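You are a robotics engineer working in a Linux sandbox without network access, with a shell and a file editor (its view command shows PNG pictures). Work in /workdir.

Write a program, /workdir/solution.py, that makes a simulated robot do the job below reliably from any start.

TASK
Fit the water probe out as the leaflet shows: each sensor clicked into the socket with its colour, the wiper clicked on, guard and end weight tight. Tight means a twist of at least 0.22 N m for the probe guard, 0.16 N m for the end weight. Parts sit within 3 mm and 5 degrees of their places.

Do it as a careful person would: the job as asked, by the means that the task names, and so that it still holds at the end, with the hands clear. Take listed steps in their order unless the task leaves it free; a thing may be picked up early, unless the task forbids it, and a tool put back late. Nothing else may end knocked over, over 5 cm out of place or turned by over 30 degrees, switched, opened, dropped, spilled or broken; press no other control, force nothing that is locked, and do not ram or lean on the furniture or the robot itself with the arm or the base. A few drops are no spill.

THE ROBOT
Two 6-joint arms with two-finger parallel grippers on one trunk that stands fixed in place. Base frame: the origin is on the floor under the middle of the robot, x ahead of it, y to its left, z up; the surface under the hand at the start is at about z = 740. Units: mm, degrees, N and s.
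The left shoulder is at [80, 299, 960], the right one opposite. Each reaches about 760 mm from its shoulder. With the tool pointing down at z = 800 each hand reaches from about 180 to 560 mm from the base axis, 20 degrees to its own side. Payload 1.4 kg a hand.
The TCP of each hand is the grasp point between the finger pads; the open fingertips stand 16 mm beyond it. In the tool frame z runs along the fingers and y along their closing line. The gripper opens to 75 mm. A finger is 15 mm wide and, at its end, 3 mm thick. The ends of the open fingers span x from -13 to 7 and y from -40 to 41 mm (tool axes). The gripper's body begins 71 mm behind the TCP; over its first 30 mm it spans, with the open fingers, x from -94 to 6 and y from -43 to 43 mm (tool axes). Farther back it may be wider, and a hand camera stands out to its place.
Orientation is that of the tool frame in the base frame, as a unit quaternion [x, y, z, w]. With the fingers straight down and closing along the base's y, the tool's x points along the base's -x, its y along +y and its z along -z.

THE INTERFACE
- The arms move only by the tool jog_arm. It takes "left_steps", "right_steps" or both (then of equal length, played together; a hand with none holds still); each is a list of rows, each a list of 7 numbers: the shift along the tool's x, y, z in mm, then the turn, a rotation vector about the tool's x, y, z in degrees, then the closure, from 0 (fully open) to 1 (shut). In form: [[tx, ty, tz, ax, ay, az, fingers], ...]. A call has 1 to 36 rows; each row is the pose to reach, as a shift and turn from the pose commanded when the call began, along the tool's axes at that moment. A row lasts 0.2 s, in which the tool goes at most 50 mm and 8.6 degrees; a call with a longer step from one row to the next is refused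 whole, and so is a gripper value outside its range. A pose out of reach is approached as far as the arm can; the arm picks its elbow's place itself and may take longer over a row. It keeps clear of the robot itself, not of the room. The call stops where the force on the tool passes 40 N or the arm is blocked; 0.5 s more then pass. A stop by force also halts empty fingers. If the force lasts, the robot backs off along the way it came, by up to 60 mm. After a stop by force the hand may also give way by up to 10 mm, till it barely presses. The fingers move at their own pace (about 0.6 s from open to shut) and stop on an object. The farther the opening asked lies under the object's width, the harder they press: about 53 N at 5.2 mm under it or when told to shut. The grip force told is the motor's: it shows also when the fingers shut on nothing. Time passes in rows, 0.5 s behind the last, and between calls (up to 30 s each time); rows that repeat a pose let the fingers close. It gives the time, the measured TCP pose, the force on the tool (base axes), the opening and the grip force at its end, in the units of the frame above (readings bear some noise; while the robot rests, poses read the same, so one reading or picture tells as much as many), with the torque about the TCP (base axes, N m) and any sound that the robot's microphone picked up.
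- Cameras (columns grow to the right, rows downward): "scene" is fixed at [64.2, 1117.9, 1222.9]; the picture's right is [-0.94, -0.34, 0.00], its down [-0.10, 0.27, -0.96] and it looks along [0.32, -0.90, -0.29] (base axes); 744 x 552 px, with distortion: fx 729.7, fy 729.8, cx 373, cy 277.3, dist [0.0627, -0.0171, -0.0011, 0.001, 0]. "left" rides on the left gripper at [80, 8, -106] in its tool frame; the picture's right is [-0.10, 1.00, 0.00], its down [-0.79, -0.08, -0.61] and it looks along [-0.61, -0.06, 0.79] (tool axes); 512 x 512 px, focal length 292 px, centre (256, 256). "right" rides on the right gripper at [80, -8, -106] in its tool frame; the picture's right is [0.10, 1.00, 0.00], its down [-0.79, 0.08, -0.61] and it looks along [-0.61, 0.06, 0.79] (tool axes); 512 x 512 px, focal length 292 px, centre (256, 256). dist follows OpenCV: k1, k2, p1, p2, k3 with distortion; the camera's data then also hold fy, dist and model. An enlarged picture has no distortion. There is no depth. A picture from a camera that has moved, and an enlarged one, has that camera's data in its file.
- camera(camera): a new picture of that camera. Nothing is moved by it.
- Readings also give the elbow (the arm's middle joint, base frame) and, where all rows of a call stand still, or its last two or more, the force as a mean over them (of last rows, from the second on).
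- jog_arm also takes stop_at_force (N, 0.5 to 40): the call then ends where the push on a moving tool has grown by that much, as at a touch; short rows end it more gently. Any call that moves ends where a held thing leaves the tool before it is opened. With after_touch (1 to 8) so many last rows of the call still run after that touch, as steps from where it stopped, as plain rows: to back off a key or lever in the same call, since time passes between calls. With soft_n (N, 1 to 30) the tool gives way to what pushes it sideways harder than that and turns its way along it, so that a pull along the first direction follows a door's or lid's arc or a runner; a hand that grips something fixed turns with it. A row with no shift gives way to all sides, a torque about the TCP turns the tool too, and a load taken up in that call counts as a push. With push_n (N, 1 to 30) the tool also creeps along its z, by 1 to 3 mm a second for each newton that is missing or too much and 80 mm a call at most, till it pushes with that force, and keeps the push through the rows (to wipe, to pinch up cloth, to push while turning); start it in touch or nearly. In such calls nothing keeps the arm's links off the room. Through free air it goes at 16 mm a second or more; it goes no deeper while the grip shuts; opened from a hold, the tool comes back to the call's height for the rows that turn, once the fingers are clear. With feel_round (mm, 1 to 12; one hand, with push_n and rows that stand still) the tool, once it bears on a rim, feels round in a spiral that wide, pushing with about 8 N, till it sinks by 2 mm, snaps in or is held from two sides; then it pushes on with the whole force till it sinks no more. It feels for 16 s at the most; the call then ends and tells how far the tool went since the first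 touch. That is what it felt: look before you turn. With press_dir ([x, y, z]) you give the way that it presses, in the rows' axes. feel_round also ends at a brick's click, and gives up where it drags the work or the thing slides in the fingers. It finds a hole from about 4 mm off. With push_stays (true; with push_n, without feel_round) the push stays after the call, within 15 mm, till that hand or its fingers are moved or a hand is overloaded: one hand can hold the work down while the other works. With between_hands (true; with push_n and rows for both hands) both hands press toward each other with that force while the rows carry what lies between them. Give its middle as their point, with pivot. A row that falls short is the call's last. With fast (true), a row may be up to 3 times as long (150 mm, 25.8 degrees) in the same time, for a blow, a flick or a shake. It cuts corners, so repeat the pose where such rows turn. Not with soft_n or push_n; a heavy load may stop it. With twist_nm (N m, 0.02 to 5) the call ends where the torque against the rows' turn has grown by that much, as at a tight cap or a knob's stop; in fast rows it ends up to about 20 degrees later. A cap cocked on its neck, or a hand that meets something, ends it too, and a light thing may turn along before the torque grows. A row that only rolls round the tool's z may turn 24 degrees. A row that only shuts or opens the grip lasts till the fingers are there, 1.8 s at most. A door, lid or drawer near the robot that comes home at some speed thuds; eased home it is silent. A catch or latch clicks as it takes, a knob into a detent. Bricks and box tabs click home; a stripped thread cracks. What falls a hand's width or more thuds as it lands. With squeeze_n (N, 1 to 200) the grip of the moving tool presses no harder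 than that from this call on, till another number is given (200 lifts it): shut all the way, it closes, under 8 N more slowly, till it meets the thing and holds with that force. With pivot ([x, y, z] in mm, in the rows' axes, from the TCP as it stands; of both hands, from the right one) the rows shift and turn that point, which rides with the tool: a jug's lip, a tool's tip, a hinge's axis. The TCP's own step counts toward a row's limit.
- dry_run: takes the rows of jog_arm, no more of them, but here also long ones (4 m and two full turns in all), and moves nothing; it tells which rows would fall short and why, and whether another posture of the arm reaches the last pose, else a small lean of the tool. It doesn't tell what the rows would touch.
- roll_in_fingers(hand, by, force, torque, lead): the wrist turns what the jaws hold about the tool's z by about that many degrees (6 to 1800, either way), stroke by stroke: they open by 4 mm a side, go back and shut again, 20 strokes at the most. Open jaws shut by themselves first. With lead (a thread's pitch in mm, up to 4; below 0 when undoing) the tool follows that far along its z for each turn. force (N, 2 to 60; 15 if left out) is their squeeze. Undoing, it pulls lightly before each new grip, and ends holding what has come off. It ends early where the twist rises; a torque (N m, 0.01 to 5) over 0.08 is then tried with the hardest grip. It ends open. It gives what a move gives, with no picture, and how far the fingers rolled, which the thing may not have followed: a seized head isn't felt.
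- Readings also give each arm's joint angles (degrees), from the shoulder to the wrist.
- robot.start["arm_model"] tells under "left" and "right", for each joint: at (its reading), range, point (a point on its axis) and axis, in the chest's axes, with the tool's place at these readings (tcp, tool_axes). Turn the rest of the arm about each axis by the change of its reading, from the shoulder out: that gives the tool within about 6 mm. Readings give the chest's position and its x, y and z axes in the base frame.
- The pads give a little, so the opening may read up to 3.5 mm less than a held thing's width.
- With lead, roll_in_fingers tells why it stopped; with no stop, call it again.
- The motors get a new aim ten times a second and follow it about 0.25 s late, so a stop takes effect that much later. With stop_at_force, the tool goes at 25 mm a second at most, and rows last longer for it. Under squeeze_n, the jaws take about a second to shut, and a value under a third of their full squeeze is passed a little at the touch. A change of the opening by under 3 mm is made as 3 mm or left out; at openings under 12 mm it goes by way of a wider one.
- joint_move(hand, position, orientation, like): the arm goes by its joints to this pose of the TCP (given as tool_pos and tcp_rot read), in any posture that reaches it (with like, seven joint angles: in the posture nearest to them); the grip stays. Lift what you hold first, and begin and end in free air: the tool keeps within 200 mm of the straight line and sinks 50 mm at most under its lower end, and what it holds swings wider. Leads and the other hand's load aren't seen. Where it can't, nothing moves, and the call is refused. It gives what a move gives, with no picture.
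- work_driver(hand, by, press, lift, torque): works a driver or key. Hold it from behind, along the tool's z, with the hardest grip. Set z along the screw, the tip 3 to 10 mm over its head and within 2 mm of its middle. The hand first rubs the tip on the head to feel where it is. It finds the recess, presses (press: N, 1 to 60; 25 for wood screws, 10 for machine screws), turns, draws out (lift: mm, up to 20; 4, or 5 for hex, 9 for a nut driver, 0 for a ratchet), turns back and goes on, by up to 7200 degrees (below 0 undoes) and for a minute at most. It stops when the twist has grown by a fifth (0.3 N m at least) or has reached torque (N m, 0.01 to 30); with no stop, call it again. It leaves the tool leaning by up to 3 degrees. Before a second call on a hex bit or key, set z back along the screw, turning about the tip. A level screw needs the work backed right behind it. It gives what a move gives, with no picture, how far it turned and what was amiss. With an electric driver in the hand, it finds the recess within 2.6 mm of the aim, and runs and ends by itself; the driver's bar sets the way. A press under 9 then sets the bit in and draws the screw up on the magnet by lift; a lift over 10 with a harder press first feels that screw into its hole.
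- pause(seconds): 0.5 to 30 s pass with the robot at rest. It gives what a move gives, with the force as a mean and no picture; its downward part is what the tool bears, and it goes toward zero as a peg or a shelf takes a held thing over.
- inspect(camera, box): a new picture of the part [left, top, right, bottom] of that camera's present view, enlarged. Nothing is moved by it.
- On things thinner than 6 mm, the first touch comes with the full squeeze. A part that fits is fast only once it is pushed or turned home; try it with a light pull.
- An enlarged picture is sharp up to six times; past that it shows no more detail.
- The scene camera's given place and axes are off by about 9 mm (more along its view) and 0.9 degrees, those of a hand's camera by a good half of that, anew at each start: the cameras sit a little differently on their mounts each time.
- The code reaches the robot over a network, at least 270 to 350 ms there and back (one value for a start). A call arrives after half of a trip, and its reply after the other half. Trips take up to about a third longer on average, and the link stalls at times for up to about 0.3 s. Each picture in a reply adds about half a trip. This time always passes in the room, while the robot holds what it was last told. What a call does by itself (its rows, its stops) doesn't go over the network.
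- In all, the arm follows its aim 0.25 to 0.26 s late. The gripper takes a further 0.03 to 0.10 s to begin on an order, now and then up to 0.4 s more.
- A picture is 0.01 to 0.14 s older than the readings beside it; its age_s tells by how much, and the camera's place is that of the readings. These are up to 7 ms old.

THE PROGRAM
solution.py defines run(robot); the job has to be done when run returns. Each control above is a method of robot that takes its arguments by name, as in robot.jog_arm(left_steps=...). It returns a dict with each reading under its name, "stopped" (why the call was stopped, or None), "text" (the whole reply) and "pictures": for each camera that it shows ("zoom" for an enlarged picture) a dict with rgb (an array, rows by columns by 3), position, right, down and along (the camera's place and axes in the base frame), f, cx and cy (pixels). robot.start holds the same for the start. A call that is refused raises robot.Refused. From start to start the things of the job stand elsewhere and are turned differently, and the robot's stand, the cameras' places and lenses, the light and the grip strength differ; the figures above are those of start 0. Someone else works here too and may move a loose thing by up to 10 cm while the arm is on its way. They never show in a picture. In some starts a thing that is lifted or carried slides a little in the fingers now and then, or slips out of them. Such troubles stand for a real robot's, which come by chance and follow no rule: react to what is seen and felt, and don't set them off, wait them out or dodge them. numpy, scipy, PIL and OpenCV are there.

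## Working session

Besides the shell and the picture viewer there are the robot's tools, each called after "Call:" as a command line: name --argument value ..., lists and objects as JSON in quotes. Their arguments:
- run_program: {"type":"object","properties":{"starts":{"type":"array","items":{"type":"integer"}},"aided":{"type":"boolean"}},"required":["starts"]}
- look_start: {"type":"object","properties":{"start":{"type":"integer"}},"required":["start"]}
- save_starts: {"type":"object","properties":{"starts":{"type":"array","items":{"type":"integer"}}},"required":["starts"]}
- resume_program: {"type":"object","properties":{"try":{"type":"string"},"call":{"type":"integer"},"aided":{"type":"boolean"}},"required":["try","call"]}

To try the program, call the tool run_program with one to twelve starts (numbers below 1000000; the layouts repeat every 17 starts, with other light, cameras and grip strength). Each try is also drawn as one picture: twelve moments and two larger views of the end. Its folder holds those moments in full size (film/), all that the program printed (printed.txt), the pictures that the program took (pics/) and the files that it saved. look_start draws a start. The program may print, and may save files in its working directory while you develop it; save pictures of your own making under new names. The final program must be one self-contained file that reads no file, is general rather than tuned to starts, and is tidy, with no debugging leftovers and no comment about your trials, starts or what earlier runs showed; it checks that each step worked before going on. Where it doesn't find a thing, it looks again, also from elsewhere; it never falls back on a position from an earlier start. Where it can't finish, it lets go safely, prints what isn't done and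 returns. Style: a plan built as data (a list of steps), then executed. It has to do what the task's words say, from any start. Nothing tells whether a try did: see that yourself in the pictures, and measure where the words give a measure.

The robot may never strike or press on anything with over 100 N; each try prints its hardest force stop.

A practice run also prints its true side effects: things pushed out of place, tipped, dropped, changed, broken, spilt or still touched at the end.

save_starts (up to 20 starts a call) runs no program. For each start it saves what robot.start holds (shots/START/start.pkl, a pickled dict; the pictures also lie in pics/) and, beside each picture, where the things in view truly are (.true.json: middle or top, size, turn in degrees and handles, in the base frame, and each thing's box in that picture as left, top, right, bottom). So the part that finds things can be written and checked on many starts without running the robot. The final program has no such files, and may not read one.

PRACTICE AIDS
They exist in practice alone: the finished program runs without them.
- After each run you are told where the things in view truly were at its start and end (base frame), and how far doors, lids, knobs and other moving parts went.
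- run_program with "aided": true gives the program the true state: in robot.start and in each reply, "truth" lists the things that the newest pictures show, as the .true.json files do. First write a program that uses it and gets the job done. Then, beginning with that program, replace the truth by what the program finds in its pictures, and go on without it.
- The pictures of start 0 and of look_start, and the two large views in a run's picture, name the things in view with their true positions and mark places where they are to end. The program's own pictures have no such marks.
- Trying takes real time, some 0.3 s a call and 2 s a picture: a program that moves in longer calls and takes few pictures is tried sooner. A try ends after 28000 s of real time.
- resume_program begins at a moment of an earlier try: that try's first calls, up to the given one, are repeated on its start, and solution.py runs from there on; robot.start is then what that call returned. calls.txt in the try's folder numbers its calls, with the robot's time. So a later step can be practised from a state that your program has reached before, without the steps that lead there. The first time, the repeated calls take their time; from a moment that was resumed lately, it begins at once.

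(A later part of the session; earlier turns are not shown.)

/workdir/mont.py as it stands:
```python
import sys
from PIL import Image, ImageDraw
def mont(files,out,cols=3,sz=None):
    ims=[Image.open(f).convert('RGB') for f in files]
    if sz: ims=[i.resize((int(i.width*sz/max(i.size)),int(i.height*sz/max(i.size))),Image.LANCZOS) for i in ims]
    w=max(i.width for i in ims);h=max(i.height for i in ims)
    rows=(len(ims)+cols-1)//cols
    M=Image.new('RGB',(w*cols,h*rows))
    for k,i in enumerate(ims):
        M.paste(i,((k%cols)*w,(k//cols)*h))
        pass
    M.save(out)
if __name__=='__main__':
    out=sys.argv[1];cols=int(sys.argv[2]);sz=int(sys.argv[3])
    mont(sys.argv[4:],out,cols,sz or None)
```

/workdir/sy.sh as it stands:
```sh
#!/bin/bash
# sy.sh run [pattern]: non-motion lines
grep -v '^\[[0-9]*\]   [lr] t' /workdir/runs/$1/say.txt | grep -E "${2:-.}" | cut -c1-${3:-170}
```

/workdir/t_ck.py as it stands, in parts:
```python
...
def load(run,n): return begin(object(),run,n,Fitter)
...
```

Call:
run_program --starts '[91,92,93,94,95,96,97,98]' --aided true

```text
start 91: the program ran to its end; ended at 819 s after 490 calls; force stops 0; side effects: none; picture: runs/070_start91/film.png
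truly, at the start (base frame, mm): bumper ring middle [664.0, 9.0, 745.0], turned 36.0 degrees; green oxygen sensor middle [432.0, 258.0, 783.0], turned -77.0 degrees; blue acidity sensor middle [440.0, 223.0, 783.0], turned -77.0 degrees; yellow turbidity sensor middle [448.0, 188.0, 783.0], turned -77.0 degrees; red conductivity sensor middle [456.0, 153.0, 783.0], turned -77.0 degrees; wiper shaft middle [464.0, 118.0, 795.0], turned -77.0 degrees; wiper brush middle [474.0, 72.0, 780.0], turned -77.0 degrees; probe guard middle [489.0, -191.0, 769.0], turned -167.0 degrees; end weight middle [525.0, -362.0, 750.0], turned -115.0 degrees; sensor holder middle [453.0, 166.0, 765.0], turned -77.0 degrees
truly, at the end (base frame, mm): bumper ring middle [664.0, 9.0, 745.0], turned 36.0 degrees; green oxygen sensor middle [432.0, 258.0, 783.0], turned -77.0 degrees; blue acidity sensor middle [440.0, 223.0, 783.0], turned -77.0 degrees; yellow turbidity sensor middle [448.0, 188.0, 783.0], turned -77.0 degrees; red conductivity sensor middle [456.0, 153.0, 783.0], turned -77.0 degrees; wiper shaft middle [464.0, 118.0, 795.0], turned -77.0 degrees; wiper brush middle [474.0, 72.0, 780.0], turned -77.0 degrees; probe guard middle [371.0, -196.0, 769.0], turned 29.0 degrees
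Trying again: the probe guard is not where it was.
Trying again: the probe guard slipped out of the fingers.
Trying again: the probe is not to be made out.
Trying again: the probe is not to be made out.
Trying again: the probe is not to be made out.
GAVEUP probe guard the probe is not to be made out
Trying again: the end weight slipped out of the fingers.
Trying again: the probe is not to be made out.
Trying again: the probe is not to be made out.
Trying again: the probe is not to be made out.
Trying again: the probe is not to be made out.
GAVEUP end weight the probe is not to be made out
Not done: bumper ring, blue sensor, red sensor, green sensor, yellow sensor, wiper shaft, wiper brush, probe guard, end weight.

start 92: the program ran to its end; ended at 797 s after 472 calls; force stops 0; side effects: none; picture: runs/070_start92/film.png
truly, at the start (base frame, mm): bumper ring middle [422.0, -287.0, 745.0], turned 90.0 degrees; green oxygen sensor middle [511.0, 294.0, 783.0], turned -108.0 degrees; blue acidity sensor middle [500.0, 260.0, 783.0], turned -108.0 degrees; yellow turbidity sensor middle [488.0, 225.0, 783.0], turned -108.0 degrees; red conductivity sensor middle [477.0, 191.0, 783.0], turned -108.0 degrees; wiper shaft middle [466.0, 157.0, 795.0], turned -108.0 degrees; wiper brush middle [451.0, 113.0, 780.0], turned -108.0 degrees; probe guard middle [592.0, -256.0, 769.0], turned 77.0 degrees; end weight middle [380.0, -189.0, 750.0], turned -82.0 degrees; silicone bung middle [470.0, 565.0, 753.0], turned -90.0 degrees; funnel lid middle [535.0, 505.0, 753.0], turned -90.0 degrees; filter funnel middle [540.0, 625.0, 779.0], turned -90.0 degrees; sensor holder middle [481.0, 205.0, 765.0], turned -108.0 degrees; suction flask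 middle [505.0, 747.0, 795.0], turned -90.0 degrees
truly, at the end (base frame, mm): bumper ring middle [422.0, -287.0, 745.0], turned 90.0 degrees; green oxygen sensor middle [511.0, 294.0, 783.0], turned -108.0 degrees; blue acidity sensor middle [500.0, 260.0, 783.0], turned -108.0 degrees; yellow turbidity sensor middle [488.0, 225.0, 783.0], turned -108.0 degrees; red conductivity sensor middle [477.0, 191.0, 783.0], turned -108.0 degrees; wiper shaft middle [466.0, 157.0, 795.0], turned -108.0 degrees; wiper brush middle [451.0, 113.0, 780.0], turned -108.0 degrees; probe guard middle [635.0, -242.0, 769.0], turned 167.0 degrees; end weight middle [555.0, 189.0, 750.0], turned 24.0 degrees; silicone bung middle [470.0, 565.0, 753.0], turned -90.0 degrees
Trying again: the probe guard slipped out of the fingers.
Trying again: the probe is not to be made out.
Trying again: the probe is not to be made out.
Trying again: the probe is not to be made out.
Trying again: the probe is not to be made out.
GAVEUP probe guard the probe is not to be made out
Trying again: the end weight slipped out of the fingers.
Trying again: the probe is not to be made out.
Trying again: the probe is not to be made out.
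Trying again: the probe is not to be made out.
Trying again: the probe is not to be made out.
GAVEUP end weight the probe is not to be made out
Not done: bumper ring, blue sensor, red sensor, green sensor, yellow sensor, wiper shaft, wiper brush, probe guard, end weight.

start 93: the program ran to its end; ended at 852 s after 525 calls; force stops 0; side effects: none; picture: runs/070_start93/film.png
truly, at the start (base frame, mm): bumper ring middle [401.0, 19.0, 745.0], turned -25.0 degrees; green oxygen sensor middle [421.0, 316.0, 783.0], turned -94.0 degrees; blue acidity sensor middle [419.0, 280.0, 783.0], turned -94.0 degrees; yellow turbidity sensor middle [416.0, 244.0, 783.0], turned -94.0 degrees; red conductivity sensor middle [414.0, 208.0, 783.0], turned -94.0 degrees; wiper shaft middle [411.0, 172.0, 795.0], turned -94.0 degrees; wiper brush middle [408.0, 126.0, 780.0], turned -94.0 degrees; probe guard middle [360.0, -226.0, 769.0], turned 165.0 degrees; end weight middle [560.0, -245.0, 750.0], turned 71.0 degrees; sensor holder middle [415.0, 222.0, 765.0], turned -94.0 degrees; probe leaflet middle [704.0, 75.0, 873.0], turned -84.0 degrees
truly, at the end (base frame, mm): bumper ring middle [401.0, 19.0, 745.0], turned -25.0 degrees; green oxygen sensor middle [421.0, 316.0, 783.0], turned -94.0 degrees; blue acidity sensor middle [419.0, 280.0, 783.0], turned -94.0 degrees; yellow turbidity sensor middle [416.0, 244.0, 783.0], turned -94.0 degrees; red conductivity sensor middle [414.0, 208.0, 783.0], turned -94.0 degrees; wiper shaft middle [411.0, 172.0, 795.0], turned -94.0 degrees; wiper brush middle [408.0, 126.0, 780.0], turned -94.0 degrees; probe guard middle [382.0, -222.0, 769.0], turned 19.0 degrees; end weight middle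 [558.0, -132.0, 750.0], turned 102.0 degrees; silicone bung middle [470.0, 565.0, 753.0], turned -90.0 degrees; sensor holder middle [415.0, 222.0, 765.0], turned -94.0 degrees
Trying again: the probe guard slipped out of the fingers.
Trying again: the probe is not to be made out.
Trying again: the probe is not to be made out.
Trying again: the probe is not to be made out.
Trying again: the probe is not to be made out.
GAVEUP probe guard the probe is not to be made out
Trying again: the end weight slipped out of the fingers.
Trying again: the probe is not to be made out.
Trying again: the probe is not to be made out.
Trying again: the end weight slipped out of the fingers.
Trying again: the probe is not to be made out.
GAVEUP end weight the end weight slipped out of the fingers
Not done: bumper ring, blue sensor, red sensor, green sensor, yellow sensor, wiper shaft, wiper brush, probe guard, end weight.

start 94: the program ran to its end; ended at 965 s after 620 calls; force stops 0; side effects: none; picture: runs/070_start94/film.png
truly, at the start (base frame, mm): bumper ring middle [387.0, -39.0, 745.0], turned 122.0 degrees; green oxygen sensor middle [452.0, 284.0, 783.0], turned -129.0 degrees; blue acidity sensor middle [429.0, 256.0, 783.0], turned -129.0 degrees; yellow turbidity sensor middle [407.0, 228.0, 783.0], turned -129.0 degrees; red conductivity sensor middle [384.0, 200.0, 783.0], turned -129.0 degrees; wiper shaft middle [361.0, 172.0, 795.0], turned -129.0 degrees; wiper brush middle [332.0, 136.0, 780.0], turned -129.0 degrees; probe guard middle [550.0, -159.0, 769.0], turned -170.0 degrees; end weight middle [622.0, 64.0, 750.0], turned 3.0 degrees; sensor holder middle [393.0, 211.0, 765.0], turned -129.0 degrees
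truly, at the end (base frame, mm): bumper ring middle [387.0, -39.0, 745.0], turned 122.0 degrees; green oxygen sensor middle [452.0, 284.0, 783.0], turned -129.0 degrees; blue acidity sensor middle [429.0, 256.0, 783.0], turned -129.0 degrees; yellow turbidity sensor middle [407.0, 228.0, 783.0], turned -129.0 degrees; red conductivity sensor middle [384.0, 200.0, 783.0], turned -129.0 degrees; wiper shaft middle [361.0, 172.0, 795.0], turned -129.0 degrees; wiper brush middle [332.0, 136.0, 780.0], turned -129.0 degrees; probe guard middle [485.0, -210.0, 769.0], turned -170.0 degrees; end weight middle [623.0, 74.0, 750.0], turned 2.0 degrees; sensor holder middle [393.0, 211.0, 765.0], turned -129.0 degrees
Trying again: the probe guard slipped out of the fingers.
Trying again: the probe is not to be made out.
Trying again: the probe is not to be made out.
Trying again: the probe is not to be made out.
Trying again: the probe is not to be made out.
GAVEUP probe guard the probe guard has slid in the fingers
Trying again: the end weight slipped out of the fingers.
Trying again: the probe is not to be made out.
Trying again: the probe is not to be made out.
Trying again: the probe is not to be made out.
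Trying again: the end weight slipped out of the fingers.
GAVEUP end weight the probe is not to be made out
Not done: bumper ring, blue sensor, red sensor, green sensor, yellow sensor, wiper shaft, wiper brush, probe guard, end weight.

start 95: the program ran to its end; ended at 824 s after 538 calls; force stops 0; side effects: none; picture: runs/070_start95/film.png
truly, at the start (base frame, mm): bumper ring middle [528.0, 7.0, 745.0], turned 142.0 degrees; green oxygen sensor middle [302.0, 602.0, 783.0], turned -67.0 degrees; blue acidity sensor middle [316.0, 569.0, 783.0], turned -67.0 degrees; yellow turbidity sensor middle [330.0, 536.0, 783.0], turned -67.0 degrees; red conductivity sensor middle [344.0, 502.0, 783.0], turned -67.0 degrees; wiper shaft middle [357.0, 469.0, 795.0], turned -67.0 degrees; wiper brush middle [376.0, 426.0, 780.0], turned -67.0 degrees; probe guard middle [556.0, 227.0, 769.0], turned -156.0 degrees; end weight middle [512.0, 433.0, 750.0], turned -138.0 degrees; sensor holder middle [338.0, 515.0, 765.0], turned -67.0 degrees; probe leaflet middle [700.0, 493.0, 873.0], turned -46.0 degrees
truly, at the end (base frame, mm): bumper ring middle [528.0, 7.0, 745.0], turned 142.0 degrees; green oxygen sensor middle [302.0, 602.0, 783.0], turned -67.0 degrees; blue acidity sensor middle [316.0, 569.0, 783.0], turned -67.0 degrees; yellow turbidity sensor middle [330.0, 536.0, 783.0], turned -67.0 degrees; red conductivity sensor middle [344.0, 502.0, 783.0], turned -67.0 degrees; wiper shaft middle [357.0, 469.0, 795.0], turned -67.0 degrees; wiper brush middle [376.0, 426.0, 780.0], turned -67.0 degrees; probe guard middle [511.0, 119.0, 769.0], turned -30.0 degrees; end weight middle [528.0, 317.0, 750.0], turned -159.0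 degrees; sensor holder middle [338.0, 515.0, 765.0], turned -67.0 degrees
Trying again: the probe guard slipped out of the fingers.
Trying again: the probe is not to be made out.
Trying again: the probe guard slipped out of the fingers.
Trying again: the probe guard slipped out of the fingers.
Trying again: the probe is not to be made out.
GAVEUP probe guard the probe is not to be made out
Trying again: the end weight slipped out of the fingers.
Trying again: the probe is not to be made out.
Trying again: the probe is not to be made out.
Trying again: the probe is not to be made out.
Trying again: the probe is not to be made out.
GAVEUP end weight the probe is not to be made out
Not done: bumper ring, blue sensor, red sensor, green sensor, yellow sensor, wiper shaft, wiper brush, probe guard, end weight.

start 96: the program ran to its end; ended at 1662 s after 888 calls; force stops 0; side effects: wj guard on the floor; picture: runs/070_start96/film.png
truly, at the start (base frame, mm): bumper ring middle [686.0, -13.0, 745.0], turned 112.0 degrees; green oxygen sensor middle [550.0, 300.0, 783.0], turned -123.0 degrees; blue acidity sensor middle [530.0, 270.0, 783.0], turned -123.0 degrees; yellow turbidity sensor middle [510.0, 240.0, 783.0], turned -123.0 degrees; red conductivity sensor middle [491.0, 210.0, 783.0], turned -123.0 degrees; wiper shaft middle [471.0, 180.0, 795.0], turned -123.0 degrees; wiper brush middle [445.0, 141.0, 780.0], turned -123.0 degrees; probe guard middle [526.0, -207.0, 769.0], turned 173.0 degrees; end weight middle [420.0, -316.0, 750.0], turned -10.0 degrees; silicone bung middle [520.0, 515.0, 753.0], turned -90.0 degrees; filter funnel middle [590.0, 575.0, 779.0], turned -90.0 degrees; funnel lid middle [585.0, 455.0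, 753.0], turned -90.0 degrees; sensor holder middle [498.0, 222.0, 765.0], turned -123.0 degrees; suction flask middle [555.0, 697.0, 795.0], turned -90.0 degrees
truly, at the end (base frame, mm): bumper ring middle [686.0, -13.0, 745.0], turned 112.0 degrees; green oxygen sensor middle [550.0, 300.0, 783.0], turned -123.0 degrees; blue acidity sensor middle [530.0, 270.0, 783.0], turned -123.0 degrees; yellow turbidity sensor middle [510.0, 240.0, 783.0], turned -123.0 degrees; red conductivity sensor middle [491.0, 210.0, 783.0], turned -123.0 degrees; wiper shaft middle [471.0, 180.0, 795.0], turned -123.0 degrees; wiper brush middle [445.0, 141.0, 780.0], turned -123.0 degrees; end weight middle [556.0, -148.0, 750.0], turned 28.0 degrees
Trying again: the probe guard slipped out of the fingers.
Trying again: the probe is not to be made out.
Trying again: the probe is not to be made out.
Trying again: the probe is not to be made out.
Trying again: the probe is not to be made out.
GAVEUP probe guard the probe is not to be made out
Trying again: the end weight slipped out of the fingers.
Trying again: the end weight is not where it was.
Trying again: the end weight is not where it was.
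Trying again: the end weight is not where it was.
Trying again: the end weight is not where it was.
GAVEUP end weight the end weight is not where it was
Not done: bumper ring, blue sensor, red sensor, green sensor, yellow sensor, wiper shaft, wiper brush, probe guard, end weight.

start 97: the program ran to its end; ended at 2017 s after 1016 calls; force stops 0; side effects: wj guard on the floor; picture: runs/070_start97/film.png
truly, at the start (base frame, mm): bumper ring middle [451.0, -437.0, 745.0], turned -137.0 degrees; green oxygen sensor middle [459.0, 266.0, 783.0], turned -92.0 degrees; blue acidity sensor middle [458.0, 230.0, 783.0], turned -92.0 degrees; yellow turbidity sensor middle [457.0, 194.0, 783.0], turned -92.0 degrees; red conductivity sensor middle [455.0, 158.0, 783.0], turned -92.0 degrees; wiper shaft middle [454.0, 122.0, 795.0], turned -92.0 degrees; wiper brush middle [452.0, 75.0, 780.0], turned -92.0 degrees; probe guard middle [602.0, -227.0, 769.0], turned 50.0 degrees; end weight middle [447.0, -314.0, 750.0], turned -51.0 degrees; silicone bung middle [520.0, 515.0, 753.0], turned -90.0 degrees; funnel lid middle [585.0, 455.0, 753.0], turned -90.0 degrees; sensor holder middle [456.0, 172.0, 765.0], turned -92.0 degrees; filter funnel middle [590.0, 575.0, 779.0], turned -90.0 degrees; suction flask middle [555.0, 697.0, 795.0], turned -90.0 degrees
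truly, at the end (base frame, mm): bumper ring middle [451.0, -437.0, 745.0], turned -137.0 degrees; green oxygen sensor middle [459.0, 266.0, 783.0], turned -92.0 degrees; blue acidity sensor middle [458.0, 230.0, 783.0], turned -92.0 degrees; yellow turbidity sensor middle [457.0, 194.0, 783.0], turned -92.0 degrees; red conductivity sensor middle [455.0, 158.0, 783.0], turned -92.0 degrees; wiper shaft middle [454.0, 122.0, 795.0], turned -92.0 degrees; wiper brush middle [452.0, 75.0, 780.0], turned -92.0 degrees; end weight middle [571.0, -215.0, 750.0], turned -160.0 degrees
Trying again: the probe guard slipped out of the fingers.
Trying again: neither hand can take the probe guard.
Trying again: neither hand can take the probe guard.
Trying again: the probe guard is nowhere to be seen.
Trying again: the probe guard is nowhere to be seen.
GAVEUP probe guard the probe guard is nowhere to be seen
Trying again: the end weight slipped out of the fingers.
Trying again: the end weight is not where it was.
Trying again: the end weight is not where it was.
Trying again: the end weight is not where it was.
Trying again: the end weight is not where it was.
GAVEUP end weight the end weight is not where it was
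Not done: bumper ring, blue sensor, red sensor, green sensor, yellow sensor, wiper shaft, wiper brush, probe guard, end weight.

start 98: the program ran to its end; ended at 826 s after 520 calls; force stops 0; side effects: none; picture: runs/070_start98/film.png
truly, at the start (base frame, mm): bumper ring middle [342.0, 104.0, 745.0], turned -58.0 degrees; green oxygen sensor middle [490.0, 345.0, 783.0], turned -86.0 degrees; blue acidity sensor middle [492.0, 309.0, 783.0], turned -86.0 degrees; yellow turbidity sensor middle [495.0, 273.0, 783.0], turned -86.0 degrees; red conductivity sensor middle [497.0, 237.0, 783.0], turned -86.0 degrees; wiper shaft middle [500.0, 201.0, 795.0], turned -86.0 degrees; wiper brush middle [503.0, 155.0, 780.0], turned -86.0 degrees; probe guard middle [601.0, -195.0, 769.0], turned 76.0 degrees; end weight middle [623.0, -9.0, 750.0], turned -38.0 degrees; sensor holder middle [496.0, 251.0, 765.0], turned -86.0 degrees
truly, at the end (base frame, mm): bumper ring middle [342.0, 104.0, 745.0], turned -58.0 degrees; green oxygen sensor middle [490.0, 345.0, 783.0], turned -86.0 degrees; blue acidity sensor middle [492.0, 309.0, 783.0], turned -86.0 degrees; yellow turbidity sensor middle [495.0, 273.0, 783.0], turned -86.0 degrees; red conductivity sensor middle [497.0, 237.0, 783.0], turned -86.0 degrees; wiper shaft middle [500.0, 201.0, 795.0], turned -86.0 degrees; wiper brush middle [503.0, 155.0, 780.0], turned -86.0 degrees; probe guard middle [590.0, -211.0, 769.0], turned 160.0 degrees; end weight middle [302.0, -97.0, 750.0], turned -61.0 degrees
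Trying again: the probe guard slipped out of the fingers.
Trying again: the probe is not to be made out.
Trying again: the probe is not to be made out.
Trying again: the probe is not to be made out.
Trying again: the probe is not to be made out.
GAVEUP probe guard the probe is not to be made out
Trying again: the end weight slipped out of the fingers.
Trying again: the probe is not to be made out.
Trying again: the probe is not to be made out.
Trying again: the probe is not to be made out.
Trying again: the probe is not to be made out.
GAVEUP end weight the probe is not to be made out
Not done: bumper ring, blue sensor, red sensor, green sensor, yellow sensor, wiper shaft, wiper brush, probe guard, end weight.
```

```bash
cd /workdir; for s in 91 92 93 94 95 96 97 98; do echo == $s; ./sy.sh 070_start$s 'DROPPED|TROUBLE|choice' 130 | grep -v 'not to be made out' | sed 's/TROUBLE/TR/; s/probe guard/G/; s/end weight/W/' | awk '{k=$2 $3 $4 $5 $6; if (k!=p) print; p=k}' | cut -c1-100 | awk '/DROPPED/{n=0} n++<3'; done
```

```text
== 91
[91] choice G right 13 27 True
[93] TR the G is not where it was ('T', 409, -161, 730, -77, 90)
[159] choice G right 12 26 True
[174] DROPPED G ('T', 415, -183, 737, 60, 90)
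[174] TR the G slipped out of the fingers ('T', 415, -183, 737, 60, 90)
[253] choice G left 39 24 True
[410] DROPPED W ('T', 514, -360, 740, -114, 0)
[410] TR the W slipped out of the fingers ('T', 514, -360, 740, -114, 0)
[444] choice W right 0 32 False
== 92
[64] choice G right 4 16 False
[79] DROPPED G ('T', 725, -245, 731, 168, 90)
[79] TR the G slipped out of the fingers ('T', 725, -245, 731, 168, 90)
[152] choice G right 33 5 True
[331] DROPPED W ('T', 371, -180, 740, -81, 0)
[331] TR the W slipped out of the fingers ('T', 371, -180, 740, -81, 0)
[371] choice W left 0 32 False
== 93
[79] choice G right 12 23 True
[94] DROPPED G ('T', 389, -211, 731, 49, 90)
[94] TR the G slipped out of the fingers ('T', 389, -211, 731, 49, 90)
[163] choice G left 39 26 True
[349] DROPPED W ('T', 547, -153, 740, 76, 0)
[349] TR the W slipped out of the fingers ('T', 547, -153, 740, 76, 0)
[379] choice W left 0 32 False
== 94
[96] choice G right 15 26 True
[111] DROPPED G ('T', 542, -173, 740, -116, 90)
[111] TR the G slipped out of the fingers ('T', 542, -173, 740, -116, 90)
[189] choice G left 40 25 True
[351] DROPPED W ('T', 614, 59, 740, 3, 0)
[351] TR the W slipped out of the fingers ('T', 614, 59, 740, 3, 0)
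[424] choice W right 1 27 False
== 95
[94] choice G left 14 21 True
[108] DROPPED G ('T', 560, 229, 739, -66, 90)
[108] TR the G slipped out of the fingers ('T', 560, 229, 739, -66, 90)
[199] choice G left 14 19 True
[447] DROPPED W ('T', 510, 423, 740, -139, 0)
[447] TR the W slipped out of the fingers ('T', 510, 423, 740, -139, 0)
[492] choice W left 0 31 False
== 96
[99] choice G right 14 24 True
[112] DROPPED G ('T', 531, -212, 732, -97, 90)
[112] TR the G slipped out of the fingers ('T', 531, -212, 732, -97, 90)
[240] choice G right 14 24 True
[417] DROPPED W ('T', 556, -148, 740, 28, 180)
[417] TR the W slipped out of the fingers ('T', 556, -148, 740, 28, 180)
[511] choice W right 0 28 False
== 97
[54] choice G right 6 14 False
[69] DROPPED G ('T', 543, -989, -9, -37, 90)
[69] TR the G slipped out of the fingers ('T', 543, -989, -9, -37, 90)
[183] TR neither hand can take the G ('T', 543, -989, -9, -37, 90)
[555] DROPPED W ('T', 571, -215, 740, -160, 180)
[555] TR the W slipped out of the fingers ('T', 571, -215, 740, -160, 180)
[646] choice W right 0 32 False
== 98
[58] choice G right 6 13 False
[73] DROPPED G ('T', 735, -161, 731, 163, 90)
[73] TR the G slipped out of the fingers ('T', 735, -161, 731, 163, 90)
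[151] choice G right 33 6 True
[396] DROPPED W ('T', 616, -12, 740, -38, 0)
[396] TR the W slipped out of the fingers ('T', 616, -12, 740, -38, 0)
[471] choice W right 0 32 False
```

```bash
cd /workdir && ./sy.sh 070_start96 'DROPPED|TROUBLE|choice|gripped|load|look |confirm probe guard|GAVE' 150 | awk -F'[][]' '$2>=108 && $2<420' | cut -c1-140 | head -50; python3 mont.py /tmp/m.png 4 380 $(ls runs/070_start96/dbg/*confirm_weight* | tail -3) $(ls runs/070_start96/dbg/*look_weight* | tail -2) $(ls runs/070_start97/dbg/*confirm_weight* | tail -1) $(ls runs/070_start97/dbg/*look_weight* | tail -2)
```

```text
[112] DROPPED probe guard ('T', 531, -212, 732, -97, 90)
[112] TROUBLE the probe guard slipped out of the fingers ('T', 531, -212, 732, -97, 90)
[127] confirm probe guard 0.68 [ 530. -215.  766.] -3 ('T', 531, -213, 731, -97, 90)
[128] confirm probe guard 0.22 [ 552. -247.  778.] 9 ('T', 531, -213, 731, -97, 90)
[129] confirm probe guard 0.33 [466.  24. 797.] -9 ('T', 531, -213, 731, -97, 90)
[130] confirm probe guard 0.12 [ 474. -185.  800.] -6 ('T', 531, -213, 731, -97, 90)
[137] confirm probe guard 0.25 [577.  16. 763.] -6 ('T', 531, -213, 731, -97, 90)
[138] confirm probe guard 0.17 [ 544. -242.  760.] -9 ('T', 531, -213, 731, -97, 90)
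[139] confirm probe guard 0.31 [466.  36. 797.] -9 ('T', 531, -213, 731, -97, 90)
[140] confirm probe guard 0 [417. 295. 806.] 0 ('T', 531, -213, 731, -97, 90)
[147] confirm probe guard 0.79 [ 529. -212.  769.] 0 ('T', 531, -213, 731, -97, 90)
[148] confirm probe guard 0.44 [269. -97. 776.] 7 ('T', 531, -213, 731, -97, 90)
[149] confirm probe guard 0.15 [ 476. -223.  799.] -7 ('T', 531, -213, 731, -97, 90)
[150] confirm probe guard 0.31 [465. -89. 799.] -7 ('T', 531, -213, 731, -97, 90)
[154] confirm probe guard 0.8 [ 530. -217.  768.] -1 ('T', 531, -213, 731, -97, 90)
[155] confirm probe guard 0.18 [ 558. -177.  757.] -12 ('T', 531, -213, 731, -97, 90)
[156] confirm probe guard 0.16 [ 473. -239.  801.] -5 ('T', 531, -213, 731, -97, 90)
[157] confirm probe guard 0.28 [ 468. -103.  796.] -10 ('T', 531, -213, 731, -97, 90)
[161] confirm probe guard 0.8 [ 530. -213.  769.] 0 ('T', 531, -213, 731, -97, 90)
[162] confirm probe guard 0.19 [ 579. -179.  762.] -7 ('T', 531, -213, 731, -97, 90)
[163] confirm probe guard 0.33 [499. -79. 796.] -10 ('T', 531, -213, 731, -97, 90)
[164] confirm probe guard 0.24 [ 501. -210.  802.] -4 ('T', 531, -213, 731, -97, 90)
[169] confirm probe guard 0.78 [ 530. -214.  767.] -2 ('T', 531, -213, 731, -97, 90)
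[170] confirm probe guard 0.14 [ 506. -166.  761.] -8 ('T', 531, -213, 731, -97, 90)
[171] confirm probe guard 0.24 [493.  20. 808.] 2 ('T', 531, -213, 731, -97, 90)
[172] confirm probe guard 0.15 [484. -96. 806.] 0 ('T', 531, -213, 731, -97, 90)
[176] confirm probe guard 0.21 [547. 480. 776.] 7 ('T', 531, -213, 731, -97, 90)
[177] confirm probe guard 0.11 [409. 312. 806.] 0 ('T', 531, -213, 731, -97, 90)
[181] confirm probe guard 0.18 [634. 472. 757.] -12 ('T', 531, -213, 731, -97, 90)
[182] confirm probe guard 0.2 [465. 311. 807.] 1 ('T', 531, -213, 731, -97, 90)
[187] confirm probe guard 0.82 [ 530. -218.  769.] 0 ('T', 531, -213, 731, -97, 90)
[188] confirm probe guard 0.18 [ 565. -182.  774.] 5 ('T', 531, -213, 731, -97, 90)
[189] confirm probe guard 0.16 [ 497. -255.  804.] -2 ('T', 531, -213, 731, -97, 90)
[193] confirm probe guard 0.78 [ 529. -220.  769.] 0 ('T', 531, -213, 731, -97, 90)
[194] confirm probe guard 0.28 [ 581. -174.  777.] 8 ('T', 531, -213, 731, -97, 90)
[195] confirm probe guard 0 [ 465. -249.  806.] 0 ('T', 531, -213, 731, -97, 90)
[199] confirm probe guard 0.38 [477. -63. 797.] -9 ('T', 531, -213, 731, -97, 90)
[204] confirm probe guard 0.74 [ 531. -218.  770.] 1 ('T', 531, -213, 731, -97, 90)
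[205] confirm probe guard 0.44 [664. -55. 766.] -3 ('T', 531, -213, 731, -97, 90)
[206] confirm probe guard 0 [457.   7. 806.] 0 ('T', 531, -213, 731, -97, 90)
[207] confirm probe guard 0.12 [397. -99. 817.] 11 ('T', 531, -213, 731, -97, 90)
[240] choice probe guard right 14 24 True
[242] look probe guard 0.94 [ 596.39 -223.94  768.05] [ 0.96  2.18 -0.95] [0.02 0.19 0.01] ('T', 531, -213, 731, -97, 90)
[244] look probe guard 0.96 [ 596.22 -224.36  768.4 ] [-0.17 -0.42  0.35] [-0.01 -0.09 -0.06] ('T', 531, -213, 731, -97, 90)
[247] gripped 56.6 [ 0.22 -0.96  0.41]
[250] load probe guard 0.88 [-0.15  0.09  0.72] [-0.17  0.03 -0.42] 182
[252] load probe guard 0.92 [0.01 0.01 0.02] [-0.04 -0.    0.02] 182
[265] choice probe guard right 4 18 False
[267] look probe guard 0.88 [ 512.99 -274.56  768.44] [ 7.06  3.81 -0.56] [-0.77 -0.23 -0.18] ('T', 488, -211, 737, -157, 90)
[269] look probe guard 0.86 [ 513.4  -273.98  768.93] [0.41 0.59 0.49] [-0.05 -0.02 -0.15] ('T', 488, -211, 737, -157, 90)
```

View /tmp/m.png

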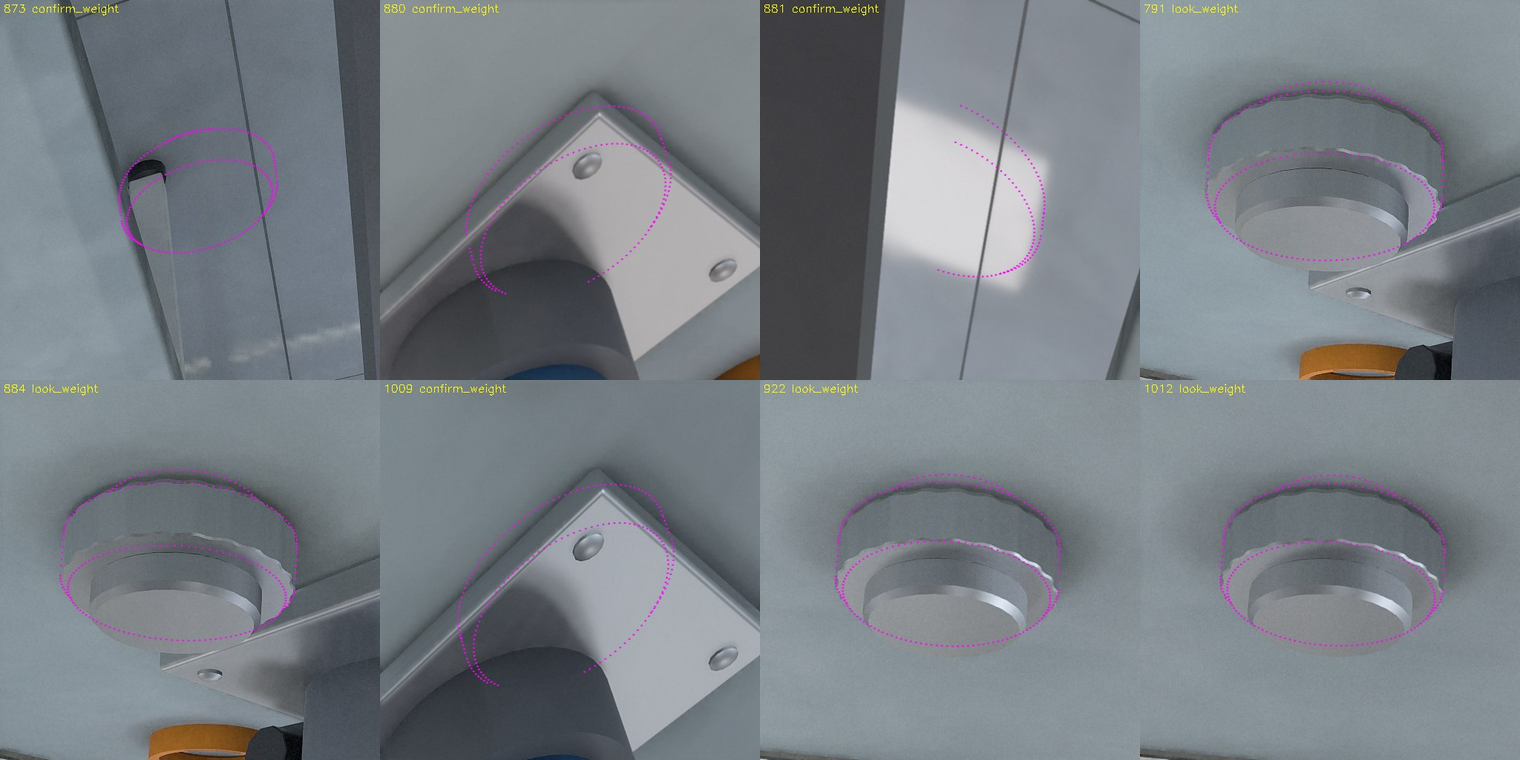

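```bash
cd /workdir && ./sy.sh 070_start96 'TROUBLE|choice|gripped|load|look |GAVE|STEP' 150 | awk -F'[][]' '$2>=270 && $2<420' | cut -c1-130 | grep -v 'STEP' | head -40; grep -n -i 'thud' runs/070_start96/say.txt | cut -c1-260 | head
```

```text
[271] gripped 56.6 [ 0.46 -0.    1.07]
[274] load probe guard 0.8 [ 0.78 -0.2   1.19] [ 0.13 -0.22 -0.31] 301
[277] TROUBLE the probe is not to be made out ('T', 559, -40, 962, -162, 1)
[280] load probe guard 0.82 [ 0.03 -0.02 -0.02] [ 0.01  0.07 -0.03] 301
[291] choice probe guard right 4 20 False
[293] look probe guard 0.88 [ 516.58 -272.83  769.34] [3.74 1.39 1.39] [-0.72 -0.3   0.61] ('T', 491, -209, 739, -157, 90)
[295] look probe guard 0.87 [ 515.38 -272.59  768.73] [-1.2   0.24 -0.61] [-0.04 -0.02 -0.01] ('T', 491, -209, 739, -157, 90)
[297] gripped 56.9 [0.01 0.24 0.41]
[301] load probe guard 0.76 [0.89 0.   0.59] [0.63 0.08 0.3 ] 302
[304] TROUBLE the probe is not to be made out ('T', 559, -40, 961, -157, 1)
[307] load probe guard 0.81 [-0.   -0.02  0.01] [-0.05  0.06 -0.06] 302
[318] choice probe guard right 4 20 False
[320] look probe guard 0.88 [ 514.16 -275.31  769.07] [-0.51 -2.41  1.29] [-0.82 -0.41  0.91] ('T', 489, -211, 737, -157, 90)
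[322] look probe guard 0.86 [ 515.03 -275.77  769.27] [ 0.87 -0.46  0.2 ] [ 0.02  0.01 -0.25] ('T', 489, -211, 737, -157, 90)
[325] gripped 56.6 [ 0.24  0.55 -0.  ]
[328] load probe guard 0.82 [-0.73 -0.1   1.01] [ 0.15 -0.33 -0.2 ] 300
[331] TROUBLE the probe is not to be made out ('T', 560, -39, 962, -162, 1)
[334] load probe guard 0.83 [-0.03 -0.01  0.08] [0.   0.02 0.  ] 300
[346] choice probe guard right 4 20 False
[348] look probe guard 0.88 [ 518.32 -273.96  769.15] [3.92 2.08 0.91] [-0.66 -0.23  0.17] ('T', 494, -210, 739, -158, 90)
[350] look probe guard 0.85 [ 517.69 -273.38  768.2 ] [-0.64  0.58 -0.95] [-0.2  -0.08  0.06] ('T', 494, -210, 739, -158, 90)
[352] gripped 57.1 [-0.16 -0.68  0.01]
[355] load probe guard 0.81 [ 1.99 -0.16  0.5 ] [-0.04  0.08 -0.27] 302
[358] TROUBLE the probe is not to be made out ('T', 559, -42, 959, -156, 1)
[361] load probe guard 0.81 [ 0.08 -0.02 -0.09] [ 0.    0.02 -0.01] 302
[372] choice probe guard right 4 19 False
[374] look probe guard 0.88 [ 515.42 -274.22  769.  ] [-2.05 -0.75  1.85] [-0.78 -0.33  0.31] ('T', 490, -210, 736, -157, 90)
[376] look probe guard 0.84 [ 515.03 -273.54  768.25] [-0.39  0.69 -0.75] [0.02 0.01 0.12] ('T', 490, -210, 736, -157, 90)
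[379] gripped 56.4 [ 0.81 -0.51 -0.44]
[382] load probe guard 0.83 [ 1.78 -0.21  0.27] [-0.03  0.08 -0.44] 299
[385] TROUBLE the probe is not to be made out ('T', 558, -38, 960, -162, 1)
[385] GAVEUP probe guard the probe is not to be made out
[388] load probe guard 0.82 [ 0.08 -0.02 -0.04] [ 0.01 -0.05 -0.02] 299
[402] choice end weight right 0 28 False
[404] look end weight 0.88 [ 419.56 -319.33  741.32] [ 3.1  -6.22  1.32] [-0.23  0.48  0.01] ('T', 420, -316, 740, -10, 0)
[406] look end weight 0.85 [ 419.4  -319.07  740.4 ] [-0.16  0.26 -0.92] [-0.07 -0.05  0.02] ('T', 420, -316, 740, -10, 0)
[410] gripped 54.7 [-0.25  0.26  0.26]
[413] load end weight 0.92 [ 0.35 -0.1   0.06] [ 0.07  0.11 -0.07] 206
[417] TROUBLE the end weight slipped out of the fingers ('T', 556, -148, 740, 28, 180)
410:[415]   l t718.6 [ 194.87  461.43 1074.59]  F[-0.5, 0.1, -0.4] T[0.0, -0.04, 0.04] gap 74.9/0.1 {'seconds': 1} heard: thud, thud, thud
```

```bash
cd /workdir && awk -F'[][]' '$2>=388 && $2<=403' runs/070_start96/say.txt | cut -c1-200; python3 - <<'E'
import pickle
C=pickle.load(open('/workdir/runs/070_start96/calls.pkl','rb'))
for c in C:
    if 388<=c['n']<=416 and 'truth' in c['reply']:
        t=[t for t in c['reply']['truth'] if t['name']=='probe guard']
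        if t: print(c['n'],c['reply'].get('t'),t[0]['centre'],t[0]['yaw'],end=' | ')
E
```

```text
[388] load probe guard 0.82 [ 0.08 -0.02 -0.04] [ 0.01 -0.05 -0.02] 299
[389]   r t676.3 [ 507.03 -257.13  782.67] n4 err [-0.45  0.24  1.12] [-0.27 -0.15  0.26] F[-0.5, 0.2, 1.6] T[-0.04, 0.01, 0.0] gap 56.4/59.6  
[389] reach 0 [-0.45  0.24  1.12]
[390]   r t678.0 [ 507.9  -257.81  781.54] n4 err [ 0.42 -0.44 -0.01] [ 0.06 -0.11  0.1 ] F[0.7, 0.7, 0.7] T[-0.07, -0.05, -0.01] gap 56.4/59.6  
[390] reach 1 [ 0.42 -0.44 -0.  ]
[391]   r t679.2 [ 507.28 -258.11  778.36] n1 err [-0.45 -0.48 -0.18] [-0.02  0.17  0.05] F[-4.6, 0.3, 1.1] T[-0.07, 0.03, -0.03] gap 56.4/59.9  
[392]   r t680.2 [ 507.56 -258.22  775.86] n1 err [-0.25 -0.88  0.32] [-0.03  0.16 -0.01] F[-0.5, -0.3, 0.4] T[-0.04, 0.01, 0.0] gap 56.4/59.5  
[393]   r t681.2 [ 507.55 -257.63  771.96] n1 err [-0.23 -0.63 -0.58] [-0.03  0.17  0.05] F[-4.2, -1.5, 0.9] T[0.02, 0.0, -0.01] gap 56.4/60.3  
[394]   r t682.3 [ 507.54 -258.03  771.37] n1 err [-0.22 -1.13  1.83] [-0.05  0.33  0.04] F[-1.7, -0.1, 5.4] T[0.08, 0.07, 0.01] gap 56.4/59.6  
[395]   r t683.3 [ 507.36 -258.23  770.7 ] n1 err [-0.37 -1.6   4.16] [-0.54  0.25  0.12] F[-3.5, 1.1, 9.4] T[0.11, 0.19, 0.01] gap 56.4/59.6  
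[396]   r t684.4 [ 507.39 -258.15  770.24] n1 err [-0.39 -1.86  6.69] [-0.96  0.24  0.05] F[-6.0, 0.4, 13.9] T[0.14, 0.19, 0.06] gap 56.4/59.3  
[397]   r t685.4 [ 507.7  -258.15  771.65] n1 err [ 0.32 -0.    2.91] [-0.16 -0.03 -0.  ] F[-2.3, 0.6, 5.3] T[0.04, 0.07, 0.01] gap 56.4/59.3  
[398]   r t686.6 [ 507.81 -258.05  771.83] n1 err [0.1  0.1  1.68] [ 0.03 -0.16  0.01] F[-0.9, 0.2, 3.8] T[0.09, 0.13, -0.01] gap 56.4/59.4  
[399]   r t688.0 [ 507.71 -257.85  771.72] n2 err [0.   0.3  1.58] [ 0.02 -0.14  0.17] F[-0.5, -0.2, 3.1] T[-0.02, 0.03, 0.0] gap 74.4/0.1 {'squeeze_n': 200} 
[400]   r t689.5 [ 506.98 -256.54  798.86] n3 err [ 0.35 -0.3  -2.86] [-0.1   0.06 -0.01] F[-0.2, -0.2, -1.4] T[0.03, -0.02, 0.02] gap 74.4/0.1  
[401]   l t690.5 [ 194.87  461.43 1074.78] n1 err [-0.12  0.56 -0.22] [ 0.01 -0.12 -0.2 ] F[-2.7, -1.0, -1.2] T[-0.04, 0.02, -0.03] gap 74.9/0.0  
[402]   r t697.1 [ 194.69 -460.77 1077.31] n28 err [-0.3   0.1   2.31] [-0.29  0.18  0.22] F[0.2, 2.5, -2.8] T[-0.09, -0.02, 0.0] gap 74.4/0.1  
[402] CHECKPOINT 402 end weight
[402] STEP end weight 194 697.1
[402] choice end weight right 0 28 False
[403]   r t701.0 [ 377.74 -312.09  825.96] n14 err [1.92 1.02 0.39] [ 0.75 -0.09 -0.49] F[-0.7, -0.2, 2.4] T[0.0, 0.1, 0.02] gap 74.4/0.0  
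388 None [493.0, -207.0, 811.0] -154.0 | 389 676.3 [489.0, -209.0, 780.0] -154.0 | 390 678.0 [490.0, -209.0, 779.0] -153.0 | 391 679.2 [490.0, -210.0, 776.0] -152.0 | 392 680.2 [490.0, -209.0, 773.0] -152.0 | 393 681.2 [490.0, -209.0, 770.0] -153.0 | 394 682.3 [490.0, -209.0, 770.0] -153.0 | 395 683.3 [490.0, -209.0, 769.0] -155.0 | 396 684.4 [490.0, -209.0, 769.0] -157.0 | 397 685.4 [490.0, -209.0, 769.0] -157.0 | 398 686.6 [490.0, -209.0, 769.0] -157.0 | 399 688.0 [487.0, -210.0, 769.0] -157.0 | 400 689.5 [487.0, -210.0, 769.0] -157.0 | 401 690.5 [487.0, -210.0, 769.0] -157.0 | 402 697.1 [487.0, -210.0, 769.0] -157.0 | 403 701.0 [487.0, -210.0, 769.0] -157.0 | 404 None [487.0, -210.0, 769.0] -157.0 | 405 703.2 [487.0, -210.0, 769.0] -157.0 | 406 None [487.0, -210.0, 769.0] -157.0 | 407 705.5 [487.0, -210.0, 769.0] -157.0 | 408 707.0 [487.0, -210.0, 769.0] -157.0 | 409 708.5 [487.0, -210.0, 769.0] -157.0 | 410 710.5 [487.0, -210.0, 769.0] -157.0 | 411 711.7 [487.0, -210.0, 769.0] -157.0 | 412 713.4 [487.0, -210.0, 769.0] -157.0 | 413 None [487.0, -210.0, 769.0] -157.0 | 414 716.8 [311.0, -323.0, 769.0] 37.0 | 415 718.6 [-395.0, -261.0, 35.0] 77.0 | 416 720.9 [-387.0, -269.0, 29.0] 76.0 | 
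```

```bash
cd /workdir && ./sy.sh 069_start90 'TROUBLE|choice|gripped|load|lowered|press|rel|probe' 150 | awk -F'[][]' '$2>=163 && $2<246' | grep -v '\] probe 0.[6-9]' | cut -c1-135 | awk 'NR<14 || NR%3==0' | head -36;  ./sy.sh 069_start87 'look |confirm wiper shaft 0.[7-9]' 150 | awk -F'[][]' '$2>=1000' | cut -c1-150; python3 mont.py /tmp/m.png 4 380 $(ls runs/069_start87/dbg/*look_shaft* | tail -7) $(ls runs/069_start90/dbg/0245* | tail -1)
```

```text
[163] gripped 10.7 [-0.17  0.91  1.24]
[166] load green sensor 0.97 [-1.25  0.35  3.97] [-0.11 -3.01  0.26] 153
[168] probe green sensor 1.0 [0.83 0.63 0.25] [-0.04 -0.11  0.2 ]
[168] load green sensor 0.97 [ 0.21  0.08 -0.43] [-0.    0.63  0.16] 152
[168] rel [-1.3  1.3 33.4  0.5  2.1] ('T', 519, 97, 871, -6, 2)
[170] probe green sensor 0.96 [1.08 0.47 0.43] [-0.06 -0.27  0.09]
[170] load green sensor 0.95 [ 0.02 -0.08 -0.06] [ 0.02  0.11 -0.12] 152
[170] rel [ 1.1 -1.2 16.3 -0.2  0.1] ('T', 522, 99, 854, -6, 0)
[172] probe green sensor 0.96 [ 0.28 -0.83  0.45] [ 0.03 -0.2   0.06]
[172] load green sensor 0.95 [ 0.01 -0.03  0.01] [ 0.06  0.17 -0.01] 151
[172] rel [ 0.7 -0.  15.8  0.2 -0.3] ('T', 521, 99, 854, -6, 0)
[177] lowered 12 0 9.2 [-11.2   5.6   6.4] ('T', 523, 98, 848, -6, 1)
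[178] probe green sensor 0.84 [ 0.58 -0.86  0.  ] [ 0.06 -0.2  -0.03]
[178] rel [-0.2 -0.5  9.7 -0.3 -1.5] ('T', 523, 98, 848, -6, 1)
[183] press 4 [ 0.9   0.9  -0.81] true [ 0.75 -0.42 -0.06] [-5.6  2.   6.2] False
[187] probe green sensor 0.72 [-0.41  0.   -0.66] [-0.06  0.17  0.03]
[189] load green sensor 0.97 [ 1.09  0.02 -5.87] [-0.21  4.96  0.02] 128
[192] probe green sensor 0.72 [-0.26  0.24 -1.3 ] [0.09 0.11 0.  ]
[194] press 8 [-0.21 -0.1  -2.73] true [ 0.27 -0.74 -0.14] [-18.4   6.9  12.9] False
[199] probe green sensor 0.6 [ 1.12  0.59 -0.77] [-0.12 -0.04  0.03]
[200] probe green sensor 0.7 [ 1.    0.64 -0.75] [-0.03  0.01  0.01]
[204] probe green sensor 0.72 [-0.42  0.53 -1.13] [ 0.04  0.25 -0.  ]
[206] press 12 [-1.55  0.9  -9.15] true [ 0.18 -0.2   0.08] [-27.2  10.5  20.1] False
[209] rel [ 0.3  0.1  3.6 -3.1 -4.9] ('T', 524, 96, 841, -6, 5)
[212] press 4 [-0.09  0.1  -1.51] true [ 0.11 -0.08 -0.03] [-23.8   8.5  10.9] False
[216] probe green sensor 0.72 [-1.4   0.95 -5.58] [ 0.3   0.71 -0.01]
[219] load green sensor 0.95 [-0.   -0.02 -0.3 ] [-0.    0.13 -0.06] 128
[222] probe green sensor 0.72 [-0.8   0.05 -1.17] [0.08 0.21 0.03]
[224] press 8 [-0.48  0.3  -3.02] true [ 0.12 -0.1  -0.01] [-22.8   7.1  18.2] False
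[229] probe green sensor 0.61 [ 0.83  0.49 -1.  ] [-0.08  0.01 -0.  ]
[229] TROUBLE the green sensor has not clicked in ('T', 524, 96, 841, -6, 5)
[232] rel [ 3.2  8.2 32.8 -2.6 -6.6] ('T', 518, 100, 870, -5, 5)
[234] rel [-0.9 -0.7 17.   1.   1. ] ('T', 521, 98, 855, -5, 2)
[236] rel [-0.1  0.1 15.2  0.2 -0.1] ('T', 521, 98, 853, -5, 1)
[241] load green sensor 0.97 [ 0.19  0.02 -0.75] [-0.01  0.66  0.02] 140
[245] probe green sensor 0.08 [-1.13  0.99 -0.52] [-0.01 -0.05  0.  ]
[1018] look wiper shaft 0.48 [195.67 -32.24 728.8 ] [ -2.13 -15.76 -10.4 ] [ 4.45  7.61 -7.18] ('T', 617, 159, 739, -121, 90)
[1064] confirm wiper shaft 0.82 [595. 135. 750.] 4 ('T', 617, 159, 739, -121, 90)
[1132] look wiper shaft 0.88 [568.21 184.99 745.74] [12.22 17.98 -0.26] [-0.13 -0.25  0.02] ('T', 617, 159, 739, -121, 90)
[1134] look wiper shaft 0.94 [567.11 188.71 745.57] [-1.1   3.72 -0.16] [0.05 0.08 0.38] ('T', 617, 159, 739, -121, 90)
[1162] look wiper shaft 0.5 [429.84  79.25 739.17] [ 4.5  -5.96 -6.83] [0.22 0.12 0.38] ('T', 462, 32, 738, 28, 90)
[1171] confirm wiper shaft 0.87 [456.  34. 746.] 0 ('T', 462, 32, 738, 28, 90)
[1174] confirm wiper shaft 0.83 [196. -12. 798.] 7 ('T', 462, 32, 738, 28, 90)
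[1175] confirm wiper shaft 0.73 [197. -13. 818.] 2 ('T', 462, 32, 738, 28, 90)
[1224] look wiper shaft 0.53 [429.28  80.22 734.87] [ -2.99   0.96 -11.13] [-0.   -0.    0.91] ('T', 462, 32, 738, 28, 90)
[1233] confirm wiper shaft 0.89 [456.  34. 747.] 1 ('T', 462, 32, 738, 28, 90)
[1287] look wiper shaft 0.48 [430.31  76.24 743.33] [-2.58 -2.51 -2.67] [0.05 0.03 0.91] ('T', 462, 32, 738, 28, 90)
```

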